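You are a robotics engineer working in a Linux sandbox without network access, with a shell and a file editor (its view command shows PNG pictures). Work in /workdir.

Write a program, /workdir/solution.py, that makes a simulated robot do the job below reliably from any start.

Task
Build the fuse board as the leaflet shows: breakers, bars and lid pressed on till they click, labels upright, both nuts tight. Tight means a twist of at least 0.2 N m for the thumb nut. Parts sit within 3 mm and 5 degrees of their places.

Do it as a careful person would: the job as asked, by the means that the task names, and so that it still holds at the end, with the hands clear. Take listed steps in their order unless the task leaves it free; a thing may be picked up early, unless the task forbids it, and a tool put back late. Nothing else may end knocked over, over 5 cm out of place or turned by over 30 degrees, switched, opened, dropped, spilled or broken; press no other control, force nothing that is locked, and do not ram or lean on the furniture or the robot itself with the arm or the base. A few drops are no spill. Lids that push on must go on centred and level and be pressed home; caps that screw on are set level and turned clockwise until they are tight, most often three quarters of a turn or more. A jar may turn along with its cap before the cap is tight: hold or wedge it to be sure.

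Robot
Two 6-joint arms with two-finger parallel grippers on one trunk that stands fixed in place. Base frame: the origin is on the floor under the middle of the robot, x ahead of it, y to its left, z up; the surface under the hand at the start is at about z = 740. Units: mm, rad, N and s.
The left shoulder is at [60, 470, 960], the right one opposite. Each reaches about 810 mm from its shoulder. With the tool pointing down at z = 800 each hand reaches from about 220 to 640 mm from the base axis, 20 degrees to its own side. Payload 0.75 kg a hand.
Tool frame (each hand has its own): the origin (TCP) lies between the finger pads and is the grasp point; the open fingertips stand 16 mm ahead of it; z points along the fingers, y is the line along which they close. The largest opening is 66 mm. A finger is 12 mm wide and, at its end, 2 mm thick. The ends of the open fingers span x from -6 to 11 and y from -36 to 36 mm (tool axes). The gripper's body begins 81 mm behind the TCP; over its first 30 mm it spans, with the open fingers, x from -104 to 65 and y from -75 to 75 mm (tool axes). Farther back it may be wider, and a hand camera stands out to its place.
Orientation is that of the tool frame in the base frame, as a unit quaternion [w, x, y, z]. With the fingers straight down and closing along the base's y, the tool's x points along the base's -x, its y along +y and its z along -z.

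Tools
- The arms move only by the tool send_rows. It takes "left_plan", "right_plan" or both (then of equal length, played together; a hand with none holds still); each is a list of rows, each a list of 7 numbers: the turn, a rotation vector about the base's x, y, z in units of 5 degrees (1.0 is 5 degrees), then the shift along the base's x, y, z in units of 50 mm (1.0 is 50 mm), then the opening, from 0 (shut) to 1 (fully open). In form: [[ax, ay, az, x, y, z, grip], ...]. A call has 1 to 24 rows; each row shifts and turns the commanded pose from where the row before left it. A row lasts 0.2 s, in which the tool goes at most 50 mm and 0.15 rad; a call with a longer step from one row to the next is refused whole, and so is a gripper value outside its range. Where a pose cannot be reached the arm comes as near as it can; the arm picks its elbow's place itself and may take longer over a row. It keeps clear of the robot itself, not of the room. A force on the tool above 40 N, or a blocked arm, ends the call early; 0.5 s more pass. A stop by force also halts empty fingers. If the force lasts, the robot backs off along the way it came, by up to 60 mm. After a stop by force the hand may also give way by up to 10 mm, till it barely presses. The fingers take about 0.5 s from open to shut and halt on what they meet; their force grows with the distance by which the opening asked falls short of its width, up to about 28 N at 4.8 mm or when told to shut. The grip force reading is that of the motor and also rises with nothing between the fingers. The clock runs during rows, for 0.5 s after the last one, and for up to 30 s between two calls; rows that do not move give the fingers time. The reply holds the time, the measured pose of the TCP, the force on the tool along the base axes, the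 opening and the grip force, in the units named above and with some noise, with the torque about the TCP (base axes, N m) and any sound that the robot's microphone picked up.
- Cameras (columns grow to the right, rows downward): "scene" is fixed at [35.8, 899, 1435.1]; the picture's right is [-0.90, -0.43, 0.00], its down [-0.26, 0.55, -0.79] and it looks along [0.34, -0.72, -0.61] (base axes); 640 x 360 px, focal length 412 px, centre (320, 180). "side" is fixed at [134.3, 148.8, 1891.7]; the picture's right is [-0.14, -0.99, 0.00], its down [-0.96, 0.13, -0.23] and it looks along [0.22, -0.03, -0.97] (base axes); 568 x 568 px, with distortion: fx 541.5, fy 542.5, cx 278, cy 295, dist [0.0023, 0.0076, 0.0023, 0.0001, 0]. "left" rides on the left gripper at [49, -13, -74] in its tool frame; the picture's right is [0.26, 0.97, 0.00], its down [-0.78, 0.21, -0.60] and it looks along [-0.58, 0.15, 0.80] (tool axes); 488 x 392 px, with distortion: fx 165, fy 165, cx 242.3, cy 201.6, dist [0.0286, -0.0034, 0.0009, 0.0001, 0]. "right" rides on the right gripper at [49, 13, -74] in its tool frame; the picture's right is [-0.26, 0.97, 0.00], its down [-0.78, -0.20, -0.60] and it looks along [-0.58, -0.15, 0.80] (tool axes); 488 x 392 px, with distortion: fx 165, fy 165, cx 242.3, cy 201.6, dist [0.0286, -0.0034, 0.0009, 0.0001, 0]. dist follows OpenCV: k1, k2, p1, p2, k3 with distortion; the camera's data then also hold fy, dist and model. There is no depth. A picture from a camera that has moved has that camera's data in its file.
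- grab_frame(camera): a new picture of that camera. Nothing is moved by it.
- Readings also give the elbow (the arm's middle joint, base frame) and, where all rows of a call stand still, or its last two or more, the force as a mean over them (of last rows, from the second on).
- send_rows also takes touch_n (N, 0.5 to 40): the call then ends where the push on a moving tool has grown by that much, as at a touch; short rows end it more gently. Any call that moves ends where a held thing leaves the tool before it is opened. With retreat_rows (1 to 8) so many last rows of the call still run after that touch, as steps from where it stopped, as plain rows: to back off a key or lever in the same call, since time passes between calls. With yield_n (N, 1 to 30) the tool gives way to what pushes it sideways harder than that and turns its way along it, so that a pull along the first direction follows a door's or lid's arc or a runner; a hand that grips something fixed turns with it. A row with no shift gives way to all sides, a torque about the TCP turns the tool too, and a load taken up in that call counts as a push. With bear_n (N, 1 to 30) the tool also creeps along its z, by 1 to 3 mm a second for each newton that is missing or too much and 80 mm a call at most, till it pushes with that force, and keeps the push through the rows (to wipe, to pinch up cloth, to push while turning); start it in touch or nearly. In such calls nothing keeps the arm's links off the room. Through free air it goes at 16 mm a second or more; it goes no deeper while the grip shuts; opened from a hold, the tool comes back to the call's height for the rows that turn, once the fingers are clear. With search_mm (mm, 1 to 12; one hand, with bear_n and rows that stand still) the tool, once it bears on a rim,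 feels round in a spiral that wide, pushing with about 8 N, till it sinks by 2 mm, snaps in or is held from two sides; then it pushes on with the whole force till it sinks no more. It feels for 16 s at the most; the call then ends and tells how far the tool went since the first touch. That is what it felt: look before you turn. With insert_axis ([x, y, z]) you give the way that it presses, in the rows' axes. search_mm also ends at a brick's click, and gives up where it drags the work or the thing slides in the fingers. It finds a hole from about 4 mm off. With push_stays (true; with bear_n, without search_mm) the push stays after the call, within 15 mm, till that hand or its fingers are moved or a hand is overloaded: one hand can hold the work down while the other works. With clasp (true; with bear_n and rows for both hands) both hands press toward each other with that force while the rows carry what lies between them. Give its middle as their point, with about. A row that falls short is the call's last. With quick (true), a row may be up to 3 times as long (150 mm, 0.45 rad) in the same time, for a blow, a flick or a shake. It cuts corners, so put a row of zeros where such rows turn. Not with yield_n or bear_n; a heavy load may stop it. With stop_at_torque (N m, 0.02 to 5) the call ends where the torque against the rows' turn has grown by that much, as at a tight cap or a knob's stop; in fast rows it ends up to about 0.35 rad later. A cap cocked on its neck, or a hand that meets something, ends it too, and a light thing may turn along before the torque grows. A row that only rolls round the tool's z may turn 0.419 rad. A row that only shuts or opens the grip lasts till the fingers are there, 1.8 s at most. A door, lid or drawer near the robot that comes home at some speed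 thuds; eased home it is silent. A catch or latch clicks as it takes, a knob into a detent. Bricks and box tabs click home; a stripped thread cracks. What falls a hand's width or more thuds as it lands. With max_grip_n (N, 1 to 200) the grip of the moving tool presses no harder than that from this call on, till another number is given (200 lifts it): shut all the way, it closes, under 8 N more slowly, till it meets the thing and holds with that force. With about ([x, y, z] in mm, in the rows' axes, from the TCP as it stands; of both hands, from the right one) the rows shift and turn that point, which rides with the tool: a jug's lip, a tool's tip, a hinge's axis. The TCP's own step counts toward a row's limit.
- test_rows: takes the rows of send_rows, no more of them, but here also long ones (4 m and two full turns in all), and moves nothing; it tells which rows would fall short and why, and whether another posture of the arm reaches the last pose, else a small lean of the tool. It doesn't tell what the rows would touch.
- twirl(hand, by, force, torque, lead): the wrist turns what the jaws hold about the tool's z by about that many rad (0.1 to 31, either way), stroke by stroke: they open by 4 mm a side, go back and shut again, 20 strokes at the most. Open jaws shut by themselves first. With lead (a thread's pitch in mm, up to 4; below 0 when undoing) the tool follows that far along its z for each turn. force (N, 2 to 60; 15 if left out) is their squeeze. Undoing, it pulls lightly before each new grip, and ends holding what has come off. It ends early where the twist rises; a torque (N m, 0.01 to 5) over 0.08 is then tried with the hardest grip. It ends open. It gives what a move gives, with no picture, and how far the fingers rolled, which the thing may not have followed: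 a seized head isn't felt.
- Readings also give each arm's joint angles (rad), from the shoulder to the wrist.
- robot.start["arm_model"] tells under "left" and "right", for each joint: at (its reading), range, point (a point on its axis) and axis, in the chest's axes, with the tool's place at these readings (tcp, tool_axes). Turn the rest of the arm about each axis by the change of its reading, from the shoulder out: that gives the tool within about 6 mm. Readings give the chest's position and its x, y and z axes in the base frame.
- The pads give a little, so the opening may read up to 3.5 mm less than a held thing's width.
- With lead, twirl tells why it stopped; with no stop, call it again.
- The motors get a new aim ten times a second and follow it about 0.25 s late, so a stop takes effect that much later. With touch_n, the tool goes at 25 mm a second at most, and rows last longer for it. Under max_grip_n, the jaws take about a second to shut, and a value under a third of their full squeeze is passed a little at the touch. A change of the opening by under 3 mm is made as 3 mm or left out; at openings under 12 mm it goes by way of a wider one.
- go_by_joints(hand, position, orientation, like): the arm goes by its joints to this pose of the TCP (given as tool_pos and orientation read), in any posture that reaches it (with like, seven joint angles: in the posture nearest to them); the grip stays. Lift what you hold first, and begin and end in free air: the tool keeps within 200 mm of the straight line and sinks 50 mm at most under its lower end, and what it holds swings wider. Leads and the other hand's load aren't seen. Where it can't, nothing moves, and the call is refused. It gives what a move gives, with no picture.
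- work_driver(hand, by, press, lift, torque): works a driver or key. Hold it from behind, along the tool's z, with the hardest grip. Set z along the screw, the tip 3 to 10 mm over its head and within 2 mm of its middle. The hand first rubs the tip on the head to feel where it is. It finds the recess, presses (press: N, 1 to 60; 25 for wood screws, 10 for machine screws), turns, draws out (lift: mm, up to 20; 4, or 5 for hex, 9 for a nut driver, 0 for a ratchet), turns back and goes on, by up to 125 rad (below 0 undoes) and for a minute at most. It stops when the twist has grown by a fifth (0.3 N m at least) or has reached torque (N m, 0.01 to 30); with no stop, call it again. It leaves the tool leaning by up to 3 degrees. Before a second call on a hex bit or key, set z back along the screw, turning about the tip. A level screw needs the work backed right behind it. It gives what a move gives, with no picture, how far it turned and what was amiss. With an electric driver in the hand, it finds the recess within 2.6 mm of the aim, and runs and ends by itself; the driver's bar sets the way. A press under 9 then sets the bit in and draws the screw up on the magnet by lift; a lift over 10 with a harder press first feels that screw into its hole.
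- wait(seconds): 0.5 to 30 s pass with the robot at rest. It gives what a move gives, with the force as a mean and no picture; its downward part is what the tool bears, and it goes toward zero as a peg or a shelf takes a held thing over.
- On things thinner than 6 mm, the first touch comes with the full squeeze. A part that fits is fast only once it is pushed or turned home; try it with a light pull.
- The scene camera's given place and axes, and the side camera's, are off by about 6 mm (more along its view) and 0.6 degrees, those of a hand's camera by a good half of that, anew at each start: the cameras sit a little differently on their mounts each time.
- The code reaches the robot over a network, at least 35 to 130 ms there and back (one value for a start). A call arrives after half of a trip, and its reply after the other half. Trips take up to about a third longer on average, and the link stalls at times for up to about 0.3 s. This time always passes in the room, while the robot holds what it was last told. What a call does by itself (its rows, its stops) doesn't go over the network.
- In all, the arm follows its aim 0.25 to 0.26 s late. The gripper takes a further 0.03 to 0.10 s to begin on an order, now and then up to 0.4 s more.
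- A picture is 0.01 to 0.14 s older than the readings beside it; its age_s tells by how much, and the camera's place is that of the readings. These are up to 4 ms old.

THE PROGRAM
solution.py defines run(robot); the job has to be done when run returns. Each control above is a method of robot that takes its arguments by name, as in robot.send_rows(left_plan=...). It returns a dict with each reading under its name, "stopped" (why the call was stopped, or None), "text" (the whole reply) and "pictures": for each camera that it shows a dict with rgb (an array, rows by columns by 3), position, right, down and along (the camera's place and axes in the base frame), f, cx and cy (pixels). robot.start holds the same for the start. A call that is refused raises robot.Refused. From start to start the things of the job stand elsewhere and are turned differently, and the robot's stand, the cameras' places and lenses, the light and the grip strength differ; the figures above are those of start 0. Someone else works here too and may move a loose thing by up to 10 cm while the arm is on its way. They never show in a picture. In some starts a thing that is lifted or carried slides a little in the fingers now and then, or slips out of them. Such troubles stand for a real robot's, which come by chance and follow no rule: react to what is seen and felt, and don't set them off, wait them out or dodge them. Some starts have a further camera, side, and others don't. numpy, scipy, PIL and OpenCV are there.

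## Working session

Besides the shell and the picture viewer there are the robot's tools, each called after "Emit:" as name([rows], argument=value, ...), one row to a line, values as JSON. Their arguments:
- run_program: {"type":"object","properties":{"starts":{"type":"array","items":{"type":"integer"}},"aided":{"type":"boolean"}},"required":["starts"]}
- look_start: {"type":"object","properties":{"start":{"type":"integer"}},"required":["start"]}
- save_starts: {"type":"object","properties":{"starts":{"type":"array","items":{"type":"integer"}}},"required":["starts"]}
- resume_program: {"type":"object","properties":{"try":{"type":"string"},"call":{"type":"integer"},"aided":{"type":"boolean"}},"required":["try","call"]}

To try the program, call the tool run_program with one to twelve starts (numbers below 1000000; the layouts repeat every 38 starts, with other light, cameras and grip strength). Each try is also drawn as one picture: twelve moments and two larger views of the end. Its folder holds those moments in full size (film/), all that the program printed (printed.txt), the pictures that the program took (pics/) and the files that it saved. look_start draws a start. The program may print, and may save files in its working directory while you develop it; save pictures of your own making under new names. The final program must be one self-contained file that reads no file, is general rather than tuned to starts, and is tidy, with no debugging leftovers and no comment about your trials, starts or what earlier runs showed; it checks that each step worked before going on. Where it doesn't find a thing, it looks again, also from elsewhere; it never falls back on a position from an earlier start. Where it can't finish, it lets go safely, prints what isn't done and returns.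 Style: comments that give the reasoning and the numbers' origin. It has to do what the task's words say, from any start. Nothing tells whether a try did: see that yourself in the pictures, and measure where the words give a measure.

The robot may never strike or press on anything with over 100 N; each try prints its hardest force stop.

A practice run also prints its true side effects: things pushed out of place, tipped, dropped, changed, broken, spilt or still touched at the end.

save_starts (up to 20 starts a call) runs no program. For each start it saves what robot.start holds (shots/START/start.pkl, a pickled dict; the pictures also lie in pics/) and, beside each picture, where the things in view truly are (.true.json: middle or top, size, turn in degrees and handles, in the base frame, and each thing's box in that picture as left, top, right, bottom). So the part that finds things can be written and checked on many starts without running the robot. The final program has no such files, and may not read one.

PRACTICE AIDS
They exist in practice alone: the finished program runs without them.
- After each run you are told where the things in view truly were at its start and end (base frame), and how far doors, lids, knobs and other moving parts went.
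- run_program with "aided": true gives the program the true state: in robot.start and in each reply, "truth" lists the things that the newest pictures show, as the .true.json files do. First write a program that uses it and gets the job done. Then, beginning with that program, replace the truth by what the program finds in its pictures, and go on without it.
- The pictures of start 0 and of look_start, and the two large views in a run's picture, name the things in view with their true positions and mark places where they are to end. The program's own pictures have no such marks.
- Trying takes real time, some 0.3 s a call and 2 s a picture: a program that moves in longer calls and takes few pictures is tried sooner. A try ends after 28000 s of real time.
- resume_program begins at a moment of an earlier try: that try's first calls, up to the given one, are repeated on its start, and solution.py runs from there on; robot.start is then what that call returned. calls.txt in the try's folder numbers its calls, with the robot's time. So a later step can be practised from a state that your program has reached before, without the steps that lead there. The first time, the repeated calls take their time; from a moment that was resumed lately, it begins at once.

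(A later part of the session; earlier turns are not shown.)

View /workdir/v/a.png

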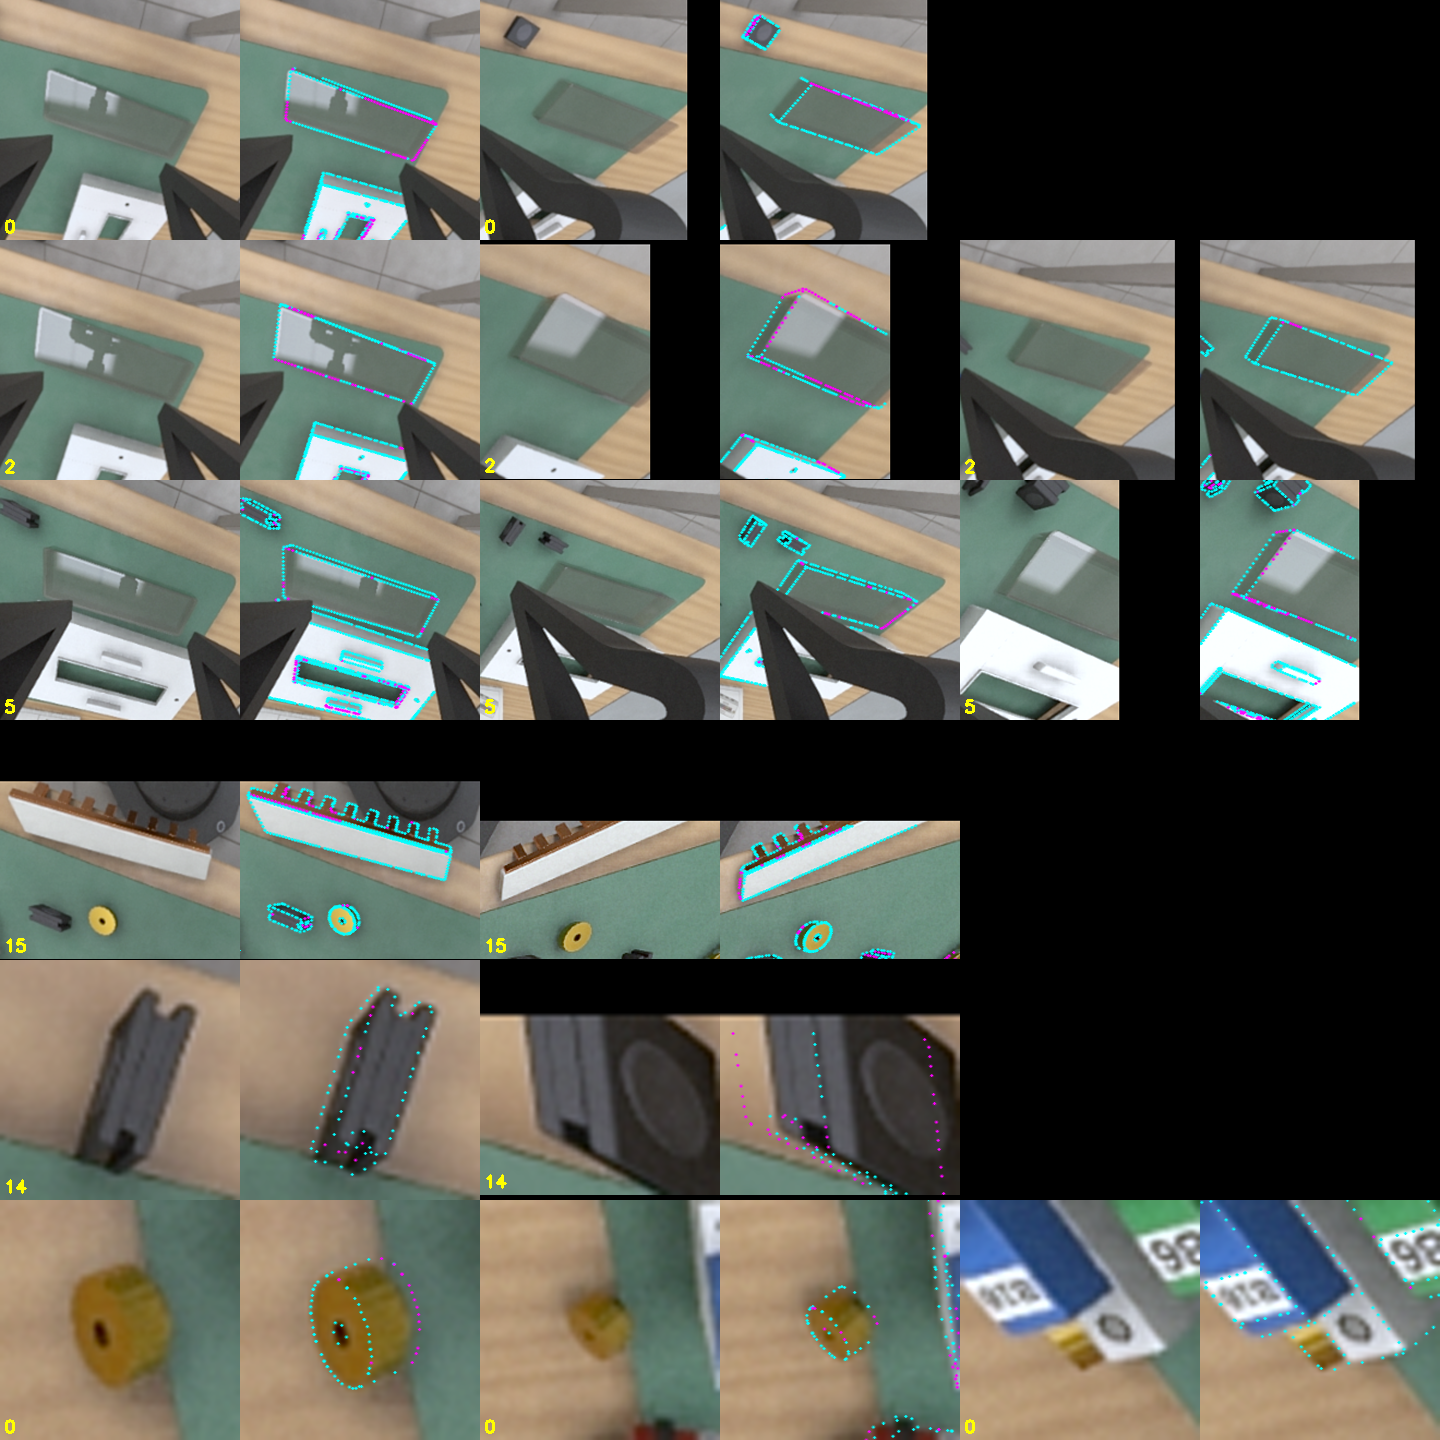

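```bash
cd /workdir; wc -l src/*.py dev/*.py; cat src/10_base.py src/20_shape.py
```

```text
    80 src/10_base.py
   116 src/20_shape.py
   120 src/25_parts.py
   282 src/30_sight.py
   130 src/35_belief.py
   110 src/40_arm.py
   142 src/45_scene.py
   272 src/47_find.py
   124 src/50_motion.py
    23 dev/ba0.py
    62 dev/k0.py
   110 dev/m0.py
     8 dev/mk.py
    16 dev/ov.py
     9 dev/pv.py
    15 dev/sv.py
    18 dev/t1.py
    12 dev/t10.py
    22 dev/t11.py
     8 dev/t12.py
    43 dev/t13.py
    25 dev/t14.py
     7 dev/t15.py
    27 dev/t2.py
    10 dev/t20.py
    20 dev/t21.py
    18 dev/t22.py
    13 dev/t23.py
    12 dev/t24.py
    31 dev/t25.py
     8 dev/t26.py
    50 dev/t27.py
    11 dev/t28.py
    13 dev/t29.py
     6 dev/t3.py
    18 dev/t30.py
     6 dev/t4.py
    31 dev/t5.py
    33 dev/t6.py
    38 dev/t7.py
    15 dev/t8.py
    10 dev/t9.py
    10 dev/u1.py
    17 dev/u2.py
     8 dev/u3.py
    23 dev/u4.py
     8 dev/u5.py
    15 dev/u6.py
    40 dev/vw.py
   123 dev/x0.py
  2368 total
import itertools

import cv2
import numpy as np
from scipy.spatial import ConvexHull
from scipy.spatial.transform import Rotation

X, Y, Z = np.eye(3)
DEG = np.pi / 180
norm = np.linalg.norm
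dice = np.random.default_rng(0)


# ---------------------------------------------------------------- poses

def rot(vector):
    """Matrix of a rotation vector, or matrices of several."""
    vector = np.asarray(vector, float)
    return cv2.Rodrigues(vector)[0] if vector.ndim == 1 else Rotation.from_rotvec(vector).as_matrix()


def turn_of(R):
    """Rotation vector of a matrix, or of the matrix in a pose."""
    return Rotation.from_matrix(R[..., :3, :3]).as_rotvec()


def pose(R=np.eye(3), p=(0, 0, 0)):
    """A pose as a 4 x 4 matrix. This and the functions below also take stacks of poses."""
    T = np.zeros(np.broadcast_shapes(np.shape(R)[:-2], np.shape(p)[:-1]) + (4, 4))
    T[..., :3, :3], T[..., :3, 3], T[..., 3, 3] = R, p, 1
    return T


def inv(T):
    R = T[..., :3, :3].swapaxes(-1, -2)
    return pose(R, -(R @ T[..., :3, 3:])[..., 0])


def place(T, points):
    """Points carried by a pose."""
    shift = T[:3, 3] if T.ndim == 2 else T[:, None, :3, 3] if np.ndim(points) > 1 else T[:, :3, 3]
    return points @ T[..., :3, :3].swapaxes(-1, -2) + shift


def nudged(T, step):
    """A pose shifted by step[:3] and turned about its own origin by step[3:], in the outer frame's axes."""
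    return pose(rot(step[..., 3:]) @ T[..., :3, :3], T[..., :3, 3] + step[..., :3])


def shifted(T, shift):
    return pose(T[..., :3, :3], T[..., :3, 3] + shift)


def gap(A, B):
    """The step that nudges A into B."""
    return np.r_[B[:3, 3] - A[:3, 3], turn_of(B[:3, :3] @ A[:3, :3].T)]


def unit(v):
    return v / np.maximum(norm(v, axis=-1, keepdims=True), 1e-9)


def dot(a, b):
    return np.einsum('...i,...i', a, b)


def spreads(shift, degrees):
    """Six standard deviations of a pose, from one or three in mm and one or three in degrees."""
    return np.r_[np.broadcast_to(shift, 3), np.broadcast_to(degrees, 3) * DEG]


def climb(score, starts, spread, rounds, keep=12, brood=40, settle=lambda poses: poses):
    """Random search for the poses that score best: the leaders breed in ever smaller steps. Best first."""
    poses, marks = starts, score(starts)
    for k in range(rounds):
        leaders = np.argsort(-marks)[:keep]
        parents = np.repeat(poses[leaders], brood, 0)
        young = settle(nudged(parents, dice.normal(size=(len(parents), 6)) * spread * 0.65 ** k))
        poses, marks = np.vstack([poses[leaders], young]), np.r_[marks[leaders], score(young)]
    return poses[np.argsort(-marks)]


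# ---------------------------------------------------------------- shapes

# Colours (RGB) of faces that look up, in a picture whose colour cast has been taken out.
PAINT = {
    'none': (120, 120, 120), 'mat': (77, 107, 93), 'wood': (175, 145, 108), 'white': (205, 206, 208),
    'black': (42, 42, 41), 'red': (188, 60, 55), 'yellow': (235, 210, 68), 'orange': (208, 124, 58),
    'blue': (68, 108, 190), 'green': (72, 155, 92), 'grey': (140, 147, 157), 'copper': (180, 115, 66),
    'brass': (170, 136, 42), 'steel': (160, 162, 165), 'smoke': (81, 94, 84), 'hole': (14, 14, 14),
    'mirror': (130, 130, 60),
}
COLOUR = {name: k for k, name in enumerate(PAINT)}
RGB = np.array(list(PAINT.values()), np.float32)
MOST_FACES = 14


def box(xs, ys, zs, colour, solid=True):
    """A box by its spans; a lone number is a width about zero. What isn't solid is only print on a face."""
    spans = [(-s / 2, s / 2) if np.isscalar(s) else s for s in (xs, ys, zs)]
    return np.array(list(itertools.product(*spans)), float), colour, solid


def rod(a, b, across, span, colour, axis=2, solid=True):
    """A cylinder along an axis as a prism of 12 sides, whose flats and corners miss the circle alike."""
    angle = np.arange(12) * np.pi / 6
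    ring = np.c_[np.cos(angle), np.sin(angle)] * across / 2 * 1.017 + (a, b)
    return np.vstack([np.insert(ring, axis, end, 1) for end in span]), colour, solid


class Shape:
    """A union of convex pieces, with points along its edges, which are what is sought in pictures."""

    def __init__(self, pieces, step=2.5):
        self.corners = [corners for corners, _, _ in pieces]
        self.colour = np.array([COLOUR[colour] for _, colour, _ in pieces])
        self.solid = np.array([solid for _, _, solid in pieces])
        self.step = step
        self.faces = [self.faces_of(corners) for corners in self.corners]
        self.count = np.array([len(faces) for faces in self.faces])
        self.planes = np.array([np.resize(faces, (MOST_FACES, 4)) for faces in self.faces], np.float32)
        spans = [np.c_[corners.min(0), corners.max(0)] for corners in self.corners]
        self.boxes = np.array([list(itertools.product(*span)) for span in spans])
        everything = np.vstack([c for c, solid in zip(self.corners, self.solid) if solid])
        self.hull = everything[ConvexHull(everything).vertices]
        self.middle = (everything.min(0) + everything.max(0)) / 2
        self.radius = norm(self.hull - self.middle, axis=1).max()
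        self.sample_edges()
        self.sample_faces()
        self.skin = np.vstack([self.hull, self.points[::max(1, len(self.points) // 90)]])

    @staticmethod
    def faces_of(corners):
        planes = ConvexHull(corners).equations
        return planes[np.unique(planes.round(4) + 0.0, axis=0, return_index=True)[1]]

    def heights(self, points):
        """How far each point lies outside each piece, by its nearest face; below zero it is inside."""
        flat = self.planes.reshape(-1, 4)
        return (points @ flat[:, :3].T + flat[:, 3]).reshape(-1, *self.planes.shape[:2]).max(2)

    def outside(self, points):
        """How far each point is from the shape, at least."""
        return self.heights(points)[:, self.solid].min(1)

    def colour_at(self, points):
        """Colour of the last piece that holds each point, or -1."""
        inside = self.heights(points) < 0
        last = inside.shape[1] - 1 - inside[:, ::-1].argmax(1)
        return np.where(inside.any(1), self.colour[last], -1)

    def sample_edges(self):
        rows, first = [], 0
        for corners, faces in zip(self.corners, self.faces):
            touching = np.abs(corners @ faces[:, :3].T + faces[:, 3]) < 1e-3
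            for f, g in itertools.combinations(range(len(faces)), 2):
                ends = np.flatnonzero(touching[:, f] & touching[:, g])
                if len(ends) == 2:
                    length = norm(corners[ends[0]] - corners[ends[1]])
                    n = int(length / self.step + 0.8) if length < 1 else max(1, round(length / self.step))
                    rows += [(*(ends + first), (k + .5) / n, length / n, *faces[f, :3], *faces[g, :3])
                             for k in range(n)]
            first += len(corners)
        rows = np.array(rows)
        corners = np.vstack(self.corners)
        a, b = corners[rows[:, 0].astype(int)], corners[rows[:, 1].astype(int)]
        points, n1, n2 = a + (b - a) * rows[:, 2:3], rows[:, 4:7], rows[:, 7:10]
        # The four quarters round an edge tell a true edge from a buried one or a seam in a plain face.
        own, one, two, out = (self.colour_at(points + 0.03 * (s * n1 + t * n2))
                              for s, t in ((-1, -1), (1, -1), (-1, 1), (1, 1)))
        buried = (one >= 0) & (two >= 0) & (out >= 0)
        seam = (out < 0) & (((one == own) & (two < 0)) | ((two == own) & (one < 0)))
        smooth = dot(n1, n2) > 0.8
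        keep = ~buried & (~seam | smooth)
        keep &= np.isin(np.arange(len(rows)), np.unique(points.round(2), axis=0, return_index=True)[1])
        self.recipe = rows[keep, :3]
        self.points, self.along, self.lengths = points[keep], unit(b - a)[keep], rows[keep, 3]
        self.n1, self.n2, self.smooth = n1[keep], n2[keep], smooth[keep]
        self.hollow = (out >= 0)[keep]

    def sample_faces(self, wanted=170):
        """Spots on the outside, each with its normal, its colour and the area that it stands for."""
        hulls = [ConvexHull(corners) for corners in self.corners]
        triangles = np.vstack([hull.points[hull.simplices] for hull in hulls])
        normals = np.vstack([hull.equations[:, :3] for hull in hulls])
        areas = norm(np.cross(triangles[:, 1] - triangles[:, 0], triangles[:, 2] - triangles[:, 0]), axis=1) / 2
        # Small pieces, which tell a part's way round, get more than their share of spots.
        share = np.sqrt(areas) / np.sqrt(areas).sum()
        chosen = np.searchsorted(np.cumsum(share), (np.arange(wanted) + 0.5) / wanted)
        spots = np.einsum('kj,kji->ki', dice.dirichlet((2, 2, 2), wanted), triangles[chosen])
        outside = self.colour_at(spots + 0.05 * normals[chosen]) < 0
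        chosen, self.spots = chosen[outside], spots[outside]
        self.facing, self.areas = normals[chosen], (areas / share / wanted)[chosen]
        self.tints = self.colour_at(self.spots - 0.01 * self.facing)
```

```bash
cd /workdir; cat src/25_parts.py
```

```text
# ---------------------------------------------------------------- the things of the job
# All places are given in the housing's frame: its origin is in the middle of the housing's underside, on the
# mat; x points away from the robot, y to its left. A part's own frame is that of its seat, with the origin in
# the middle of its underside. The sizes (mm) were measured by fitting these shapes to hand camera pictures.

FLOOR, WALL_TOP, SILL, BOSS_TOP, STUD_TOP = 4, 28, 8, 20, 73
STUDS, NOTCHES, SOCKETS = (122, -122), (70, 0, -70), (48, -48)
NOTCH_X, SOCKET_X, TROUGH_X, TROUGH_FLOOR = -85.3, 63.7, -50.4, 29
MAT = (-232, 106.6), (-404, 463), (-8, 0)
TABLE = (-271, 420), (-566, 640), (-38, -8)
NOSE_TOP, COVER_TOP, FIN_X, NUT_HEIGHT = 67.3, 34.4, 54.8, 16


def both(span):
    return span, (-span[1], -span[0])


def fence(xs, ys, zs, thick, colour):
    """Four walls whose outsides span xs and ys."""
    return [box((xs[0], xs[0] + thick), ys, zs, colour), box((xs[1] - thick, xs[1]), ys, zs, colour),
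            box(xs, (ys[0], ys[0] + thick), zs, colour), box(xs, (ys[1] - thick, ys[1]), zs, colour)]


def housing_pieces():
    front, ends = (-87, -83.7), [140] + [y + side for y in NOTCHES for side in (11.6, -11.6)] + [-140]
    trough = (TROUGH_X - 8.6, TROUGH_X + 8.6), (-85.7, 85.7)
    pieces = [box(174, 280, (0, FLOOR), 'white'), box((83.7, 87), 280, (0, WALL_TOP), 'white'),
              box(front, 280, (0, SILL), 'white'), box(35.6, 180.8, (FLOOR, 11.4), 'steel'),
              box(*trough, (FLOOR, TROUGH_FLOOR), 'white'), *fence(*trough, (TROUGH_FLOOR, 37.3), 2.5, 'white')]
    pieces += [box(front, ends[k:k + 2], (0, WALL_TOP), 'white') for k in (0, 2, 4, 6)]
    pieces += [box(174, ys, (0, WALL_TOP), 'white') for ys in both((136.7, 140))]
    pieces += [box(39.2, ys, (FLOOR, 21.2), 'black') for ys in both((90.4, 97.6))]
    for y in STUDS:
        pieces += [rod(0, y, 18, (FLOOR, BOSS_TOP), 'white'), rod(0, y, 6, (BOSS_TOP, STUD_TOP), 'white')]
    for y, colour in zip(SOCKETS, ('blue', 'green')):
        pieces += fence((SOCKET_X - 10, SOCKET_X + 10), (y - 31, y + 31), (FLOOR, 12.8), 2, colour)
    return pieces


def module_pieces(slots, colour):
    """A module for the rail, whose slots are 18 mm apart. Its label is on the far side, its lever on the near."""
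    width = 18 * slots - 1.5
    pieces = [box(80.7, width, (7.4, 47.3), 'white'), box(44.2, width, (47.3, NOSE_TOP), colour)]
    pieces += [box(xs, width, (0, 7.4), 'white') for xs in both((18.3, 40.35))]
    if colour != 'grey':
        pieces += [box((-13.4, -6.4), width - 4, (NOSE_TOP, 75.7), 'black'),
                   box((7.9, 18.3), width - 0.3, (NOSE_TOP, NOSE_TOP + 0.1), 'white', solid=False)]
    return pieces


def bar_pieces(colour):
    return [box(13.4, 55.5, (0, 26.4), colour), box(7.8, 52, (26.4, 33.4), 'brass')]


def cover_pieces():
    plate = (COVER_TOP - 2.5, COVER_TOP)
    pieces = [box(174, ys, plate, 'white') for ys in both((90.3, 139.8))]
    pieces += [box(xs, 279.6, plate, 'white') for xs in both((23.3, 87))]
    pieces += fence((-87, 87), (-139.8, 139.8), (0, COVER_TOP), 3, 'white')
    pieces += fence((-25.8, 25.8), (-92.8, 92.8), (COVER_TOP, 39.5), 2.5, 'white')
    pieces += [box(xs, 61.7, (COVER_TOP, 47.6), 'white') for xs in both((FIN_X - 4.2, FIN_X + 4.2))]
    return pieces + [rod(0, y, 7.4, (COVER_TOP - 1, COVER_TOP + 0.1), 'hole', solid=False) for y in STUDS]


def comb_pieces():
    copper = (22.6, 23.8)
    return ([box(9.8, 163, (0, 22.6), 'white'), box(8, 161, copper, 'copper')]
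            + [box((4, 21.1), (y - 3.6, y + 3.6), copper, 'copper') for y in range(-63, 64, 18)])


def leaflet_pieces():
    """Room for an A3 card that leans back by 30 degrees; the origin is in the middle of its foot."""
    corners, colour, solid = box((0, 30), 480, (0, 310), 'white')
    return [(corners @ rot(Y * 30 * DEG).T, colour, solid)]


def finger_pieces(side):
    """A finger in the tool's frame, with y counted from its pad."""
    def slab(*levels):
        return np.array([(x, side * y, z) for xs, ys, z in levels for x in xs for y in ys], float), 'black', True
    waist = (-20.7, 17.8), (5, 23.1), -35
    return ([slab(((-2.35, 7.55), (0, 1.4), 15.75), waist)],
            [slab(waist, ((-28.5, 18), (6.5, 24), -57)), box(41, (7 * side, 24.5 * side), (-85, -56), 'black'),
             rod(17, -48, 22, (3.5 * side, 25.5 * side), 'black', axis=1)])


MODULES = {'main': (2, 'red'), 'trip': (2, 'yellow'), 'orange': (1, 'orange'), 'blue': (1, 'blue'),
           'green': (1, 'green'), 'blank': (1, 'grey')}
SHAPES = {
    'housing': Shape(housing_pieces(), 3.5), 'leaflet': Shape(leaflet_pieces(), 100),
    'mat': Shape([box(*MAT, 'mat')], 8), 'table': Shape([box(*TABLE, 'wood')], 10),
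    **{kind: Shape(module_pieces(*sort), 2) for kind, sort in MODULES.items()},
    'neutral': Shape(bar_pieces('blue'), 2), 'earth': Shape(bar_pieces('green'), 2),
    'grommet': Shape([box(xs, 28.5, (0, 22.4), 'black') for xs in both((2.4, 6.3))]
                     + [box(4.8, 22, (3, 22.4), 'black')], 1.5),
    'sleeve': Shape([rod(0, 0, 15.8, (0, 39.8), 'black'), rod(0, 0, 9.3, (-0.1, 39.9), 'hole', solid=False)], 1.5),
    'nut': Shape([rod(0, 0, 25.3, (0, NUT_HEIGHT), 'mirror'),
                  rod(0, 0, 25.1, (-0.1, NUT_HEIGHT + 0.1), 'brass', solid=False),
                  rod(0, 0, 5.6, (-0.2, NUT_HEIGHT + 0.2), 'hole', solid=False)], 1.5),
    'comb': Shape(comb_pieces(), 2.5), 'cover': Shape(cover_pieces(), 4),
    'lid': Shape([box(57.3, 191.2, (0, 24), 'smoke')], 4),
    'trunk': Shape([box((-300, 204), 1240, (0, 833), 'black')], 200),
    'palm': Shape([box(46, 150, (-111, -81), 'black')], 20),
    **{('blade', side): Shape(finger_pieces(side)[0], 2) for side in (1, -1)},
    **{('knuckle', side): Shape(finger_pieces(side)[1], 20) for side in (1, -1)},
}


def slot(first, slots=1):
    """The seat of a module on the rail, whose slots are counted from the left."""
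    return pose(p=(0, 81 - 18 * (first - 1) - 9 * (slots - 1), FLOOR))


# The leaflet's steps in their order: each part with its seat.
SEATS = [*[('grommet', pose(p=(NOTCH_X, y, SILL - 3))) for y in NOTCHES],
         *[(kind, pose(p=(SOCKET_X, y, FLOOR))) for kind, y in zip(('neutral', 'earth'), SOCKETS)],
         ('main', slot(1, 2)), ('trip', slot(3, 2)), ('orange', slot(5)), ('blue', slot(6)), ('blue', slot(7)),
         ('green', slot(8)), ('green', slot(9)), ('blank', slot(10)), ('comb', pose(p=(TROUGH_X, 0, TROUGH_FLOOR))),
         *[('sleeve', pose(p=(0, y, BOSS_TOP))) for y in STUDS], ('cover', pose(p=(0, 0, WALL_TOP))),
         *[('nut', pose(p=(0, y, WALL_TOP + COVER_TOP))) for y in STUDS], ('lid', pose(p=(0, 0, WALL_TOP + COVER_TOP)))]
```

```bash
cd /workdir; cat src/40_arm.py src/50_motion.py
```

```text
# ---------------------------------------------------------------- the arms

# Links (mm) as robot.start["arm_model"] gives them: the elbow is 300 along and 60 off the upper arm.
SHOULDER, ELBOW, FOREARM, HAND = np.array([60, 470, 960.]), np.array([60, 0, 300.]), 300, 199.7
TOOL_AXES = np.array([[0, 0, 1.], [0, 1, 0], [-1, 0, 0]])
# The joints' ranges less a margin. The elbow is straight at 0.2 rad and the wrist at 0, where neither steers.
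LOWEST = np.array([-1.2, -1.6, 0.42, -2.2, 0.22, -2.95])
HIGHEST = np.array([1.9, 1.14, 2.75, 2.2, 2.1, 2.95])
OPEN = 66
# The middle of what the pads hold, in the tool's frame: near the fingertips, which meet first.
PADS = np.array([2, 0, 10.])
# Beyond its lasting offset, a joint lies about this far (rad) off its reading: an encoder's step.
WANDER = 0.0015


def spin(axis, angle):
    """Matrices of turns about x, y or z (0, 1, 2)."""
    R = np.zeros(np.shape(angle) + (3, 3))
    a, b = (axis + 1) % 3, (axis + 2) % 3
    R[..., axis, axis] = 1
    R[..., a, a] = R[..., b, b] = np.cos(angle)
    R[..., b, a] = np.sin(angle)
    R[..., a, b] = -R[..., b, a]
    return R


class Tool(Frame):
    """The true pose of a hand. Each joint lies off its reading by a lasting offset and by a smaller part, its
    wander, which changes as the arm moves; the pictures correct both."""

    def __init__(self, side, base):
        self.side, self.parent = side, base
        self.shoulder = SHOULDER * (1, -side, 1)
        self.q, self.offset, self.wander = np.zeros((3, 6))
        self.known = None, None

    def chain(self, q):
        """The tool's pose in the base frame at joint angles q, the joints' axes and a point on each."""
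        s, q = self.side, np.moveaxis(q, -1, 0)
        swivel = spin(2, s * q[0])
        upper = swivel @ spin(1, q[1])
        fore = upper @ spin(1, q[2] - np.pi / 2)
        rolled = fore @ spin(0, s * q[3])
        hand = rolled @ spin(1, q[4])
        elbow = self.shoulder + upper @ ELBOW
        wrist = elbow + fore[..., 0] * FOREARM
        T = pose(hand @ spin(0, s * q[5]) @ TOOL_AXES, wrist + hand[..., 0] * HAND)
        axes = s * swivel[..., 2], swivel[..., 1], swivel[..., 1], s * fore[..., 0], rolled[..., 1], s * hand[..., 0]
        return T, axes, (self.shoulder, self.shoulder, elbow, wrist, wrist, wrist)

    def solve(self, T):
        """Joint angles, elbow up, for poses in the base frame. Out of reach the elbow comes out straight."""
        s, upper = self.side, norm(ELBOW)
        wrist = T[..., :3, 3] - HAND * T[..., :3, 2] - self.shoulder
        far, yaw = norm(wrist, axis=-1), np.arctan2(wrist[..., 1], wrist[..., 0])
        rise = np.arcsin(wrist[..., 2] / far)
        near_angle = np.arccos(np.clip((upper ** 2 + far ** 2 - FOREARM ** 2) / (2 * upper * far), -1, 1))
        far_angle = np.arccos(np.clip((FOREARM ** 2 + far ** 2 - upper ** 2) / (2 * FOREARM * far), -1, 1))
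        lean, pitch = np.pi / 2 - rise - near_angle - np.arctan2(ELBOW[0], ELBOW[2]), far_angle - rise
        M = (spin(2, yaw) @ spin(1, pitch)).swapaxes(-1, -2) @ T[..., :3, :3] @ TOOL_AXES.T
        return np.stack([s * yaw, lean, pitch + np.pi / 2 - lean, s * np.arctan2(M[..., 1, 0], -M[..., 2, 0]),
                         np.arccos(np.clip(M[..., 0, 0], -1, 1)), s * np.arctan2(M[..., 0, 1], M[..., 0, 2])], -1)

    @property
    def local(self):
        q = self.q + self.offset + self.wander
        if self.known[0] != q.tobytes():
            self.known = q.tobytes(), self.chain(q)
        return self.known[1][0]

    def correct(self, step):
        self.offset, self.wander = self.offset + step[:6], self.wander + step[6:]

    @property
    def mean(self):
        return self.offset, self.wander

    @mean.setter
    def mean(self, value):
        self.offset, self.wander = value

    def twists(self):
        _, axes, points = self.chain(self.q + self.offset + self.wander)
        axes = np.array(axes) @ self.parent.T[:3, :3].T
        return np.tile(np.c_[np.cross(place(self.parent.T, np.array(points)), axes), axes].T, 2)

    def at(self, q):
        """Where the hand truly is when its joints read q."""
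        return self.parent.T @ self.chain(q + self.offset + self.wander)[0]

    def joints(self, T):
        """What the joints must read for the hand to be truly at T."""
        return self.solve(inv(self.parent.T) @ T) - self.offset - self.wander

    def margin(self, q):
        """How far, in rad, readings q are from the nearest limit; below zero they are beyond it."""
        true = q + self.offset + self.wander
        return np.minimum(np.minimum(q, true) - LOWEST, HIGHEST - q).min(-1)


def read_pose(reply, name):
    w, x, y, z = reply[name + '_orientation']
    return pose(Rotation.from_quat([x, y, z, w]).as_matrix(), reply[name + '_tool_pos'])


def read_joints(reply, name):
    """The six joints that move; the third of the seven readings is a dummy."""
    return np.delete(np.array(reply[name + '_joint angles'], float), 2)




# ---------------------------------------------------------------- moving an arm

# A joint trails its command by this much (rad) for friction, whichever way it last went.
FRICTION = np.array([2.8, 17, 7, 2.6, 4, 3.9]) * 1e-3
# The joints' stiffness in N m / rad, from how the force reading grows as the command goes beyond a touch.
STIFFNESS = np.array([50, 330, 280, 95, 46, 13])


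class Trouble(Exception):
    """Something went otherwise than planned; the step in hand is looked at afresh."""


def eased(path, lengths):
    """Rows along a path whose legs take so many rows each at full speed. The first and last go at half speed."""
    way = np.r_[0, np.cumsum(lengths + 1e-9)]
    steps = np.ones(int(np.ceil(way[-1] + 0.9)))
    steps[[0, -1]] = 0.5
    marks = np.cumsum(steps) / steps.sum() * way[-1]
    return np.stack([np.interp(marks, way, column) for column in path.T], 1)


class Arm:
    """Drives one hand. The commands lead the wanted joint angles by what sag and friction will take off them."""

    def __init__(self, robot, scene, name):
        self.robot, self.scene, self.name = robot, scene, name
        self.hand, self.tool = scene.hands[name], scene.hands[name].tool
        self.way, self.bias, self.grip, self.in_step = np.zeros(6), np.zeros(6), 1.0, False
        self.note(robot.start)
        self.aim = self.tool.q + self.sag(self.tool.q)

    def note(self, reply):
        self.reply, self.tool.q = reply, read_joints(reply, self.name)
        self.hand.opening = reply[self.name + '_opening']

    def sag(self, q):
        """What the arm's weight takes off each joint, as measured: in mrad, by levers in units of 100 mm."""
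        T, axes, points = self.tool.chain(q)
        lever = lambda joint, point: np.cross(point - points[joint], -Z) @ axes[joint] / 100
        elbow, wrist, tip = points[2], points[3], T[:3, 3]
        return 1e-3 * np.array([0, -27.9 - 11 * lever(1, elbow) + 5.3 * lever(1, wrist), 11.8 - 5.8 * lever(2, wrist),
                                -4 * lever(3, tip), -0.5 - 3.1 * lever(4, tip), 1])

    def sync(self):
        """Rows only add to the command, which is unknown at the start and after a stop; this sets it outright."""
        T = self.tool.chain(self.aim)[0]
        x, y, z, w = Rotation.from_matrix(T[:3, :3]).as_quat()
        self.note(self.robot.go_by_joints(hand=self.name, position=T[:3, 3].tolist(), orientation=[w, x, y, z],
                                          like=np.insert(self.aim, 2, 0).tolist()))
        self.in_step, self.bias = True, np.zeros(6)

    def send(self, aims, grips=None, **options):
        """Plays commanded joint angles, one a row."""
        T = self.tool.chain(np.vstack([self.aim, aims]))[0]
        rows = np.c_[turn_of(T[1:, :3, :3] @ T[:-1, :3, :3].swapaxes(1, 2)) / (5 * DEG),
                     np.diff(T[:, :3, 3], axis=0) / 50, np.broadcast_to(self.grip if grips is None else grips, len(aims))]
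        for first in range(0, len(rows), 24):
            part = rows[first:first + 24]
            self.note(self.robot.send_rows(**{self.name + '_plan': part.tolist()}, **options))
            self.aim, self.grip = aims[first + len(part) - 1], part[-1, 6]
            if self.reply['stopped']:
                self.aim, self.in_step = self.tool.q, False
                raise Trouble(f'the {self.name} arm was stopped: {self.reply["stopped"]}')

    def follow(self, path, speed=42, rest=1, grip=None, force=0, **options):
        """Takes the joints along a path of readings, at speed mm a row, and learns from where they come to rest."""
        start, path = self.tool.q, np.vstack([self.tool.q, path])
        T = self.tool.chain(path)[0]
        turns = norm(turn_of(T[1:, :3, :3] @ T[:-1, :3, :3].swapaxes(1, 2)), axis=1)
        wanted = eased(path, np.maximum(norm(np.diff(T[:, :3, 3], axis=0), axis=1), turns * 350) / speed)
        aims, way, lead = [], self.way, self.aim - start - self.sag(start) - self.bias - FRICTION * self.way
        lead = np.clip(lead, -0.008, 0.008) * (force == 0)
        for q, step in zip(wanted, np.diff(wanted, axis=0, prepend=[start])):
            self.way = np.clip(self.way + step / 0.001, -1, 1)
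            lead = lead * np.where(np.abs(step) > 0.0005, 0.8, 1) * (np.abs(self.way + way) > 0.5)
            aims.append(q + self.sag(q) + self.bias + FRICTION * self.way + lead + self.strain(q, force))
        self.send(self.within_limits(np.array(aims + aims[-1:] * rest)), grip, **options)
        if force:
            return
        gone = np.minimum(np.abs(self.tool.q - start) / 0.004, 1) * np.abs(self.way)
        self.bias += 0.15 * gone * (wanted[-1] + lead - self.tool.q)

    def within_limits(self, aims):
        """Halves rows that would go further than a row may: 50 mm and 0.15 rad."""
        for _ in range(5):
            T = self.tool.chain(np.vstack([self.aim, aims]))[0]
            steps = np.array([gap(a, b) for a, b in zip(T, T[1:])])
            long = np.flatnonzero((norm(steps[:, :3], axis=1) > 49.5) | (norm(steps[:, 3:], axis=1) > 0.148))
            if not len(long):
                return aims
            aims = np.insert(aims, long, (np.vstack([self.aim, aims])[long] + aims[long]) / 2, 0)
        raise Trouble(f'the {self.name} arm has no smooth way there')

    def straight(self, A, B):
        """Joint readings along the straight way from one true pose to another."""
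        step = gap(A, B)
        count = int(max(norm(step[:3]) / 6, norm(step[3:]) / 0.04)) + 1
        return self.tool.joints(nudged(A, np.outer(np.arange(1, count + 1) / count, step)))

    def line(self, T, speed=20, **options):
        self.follow(self.straight(self.tool.T, T), speed, **options)

    def strain(self, q, force, twist=0):
        """By how much the commands must lead the joints for the pads to push down so hard, and turn clockwise."""
        T, axes, points = self.tool.chain(q)
        pads = place(T, PADS)
        return np.array([axis @ (np.cross(pads - point, -Z * force) / 1000 - Z * twist)
                         for axis, point in zip(axes, points)]) / STIFFNESS

    def press(self, T, force, rows=3, rest=1):
        """Pushes straight down at pose T. A command that merely lay lower would also push sideways, and slide."""
        q = self.tool.joints(T)
        self.way = np.clip((self.tool.joints(shifted(T, -Z * 3)) - q) / 0.001, -1, 1) * (force > 0)
        aim = q + self.sag(q) + self.bias + FRICTION * self.way + self.strain(q, force)
        self.send(self.within_limits(np.vstack([np.linspace(self.aim, aim, rows + 1)[1:]] + [aim] * rest)))

    def jaws(self, opening, rows=4, **options):
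        self.send(np.tile(self.aim, (rows, 1)), opening / OPEN, **options)

    def look(self, sought=None):
        picture = self.robot.grab_frame(camera=self.name)['pictures'][self.name]
        return self.scene.see(self.hand, picture, sought)
```

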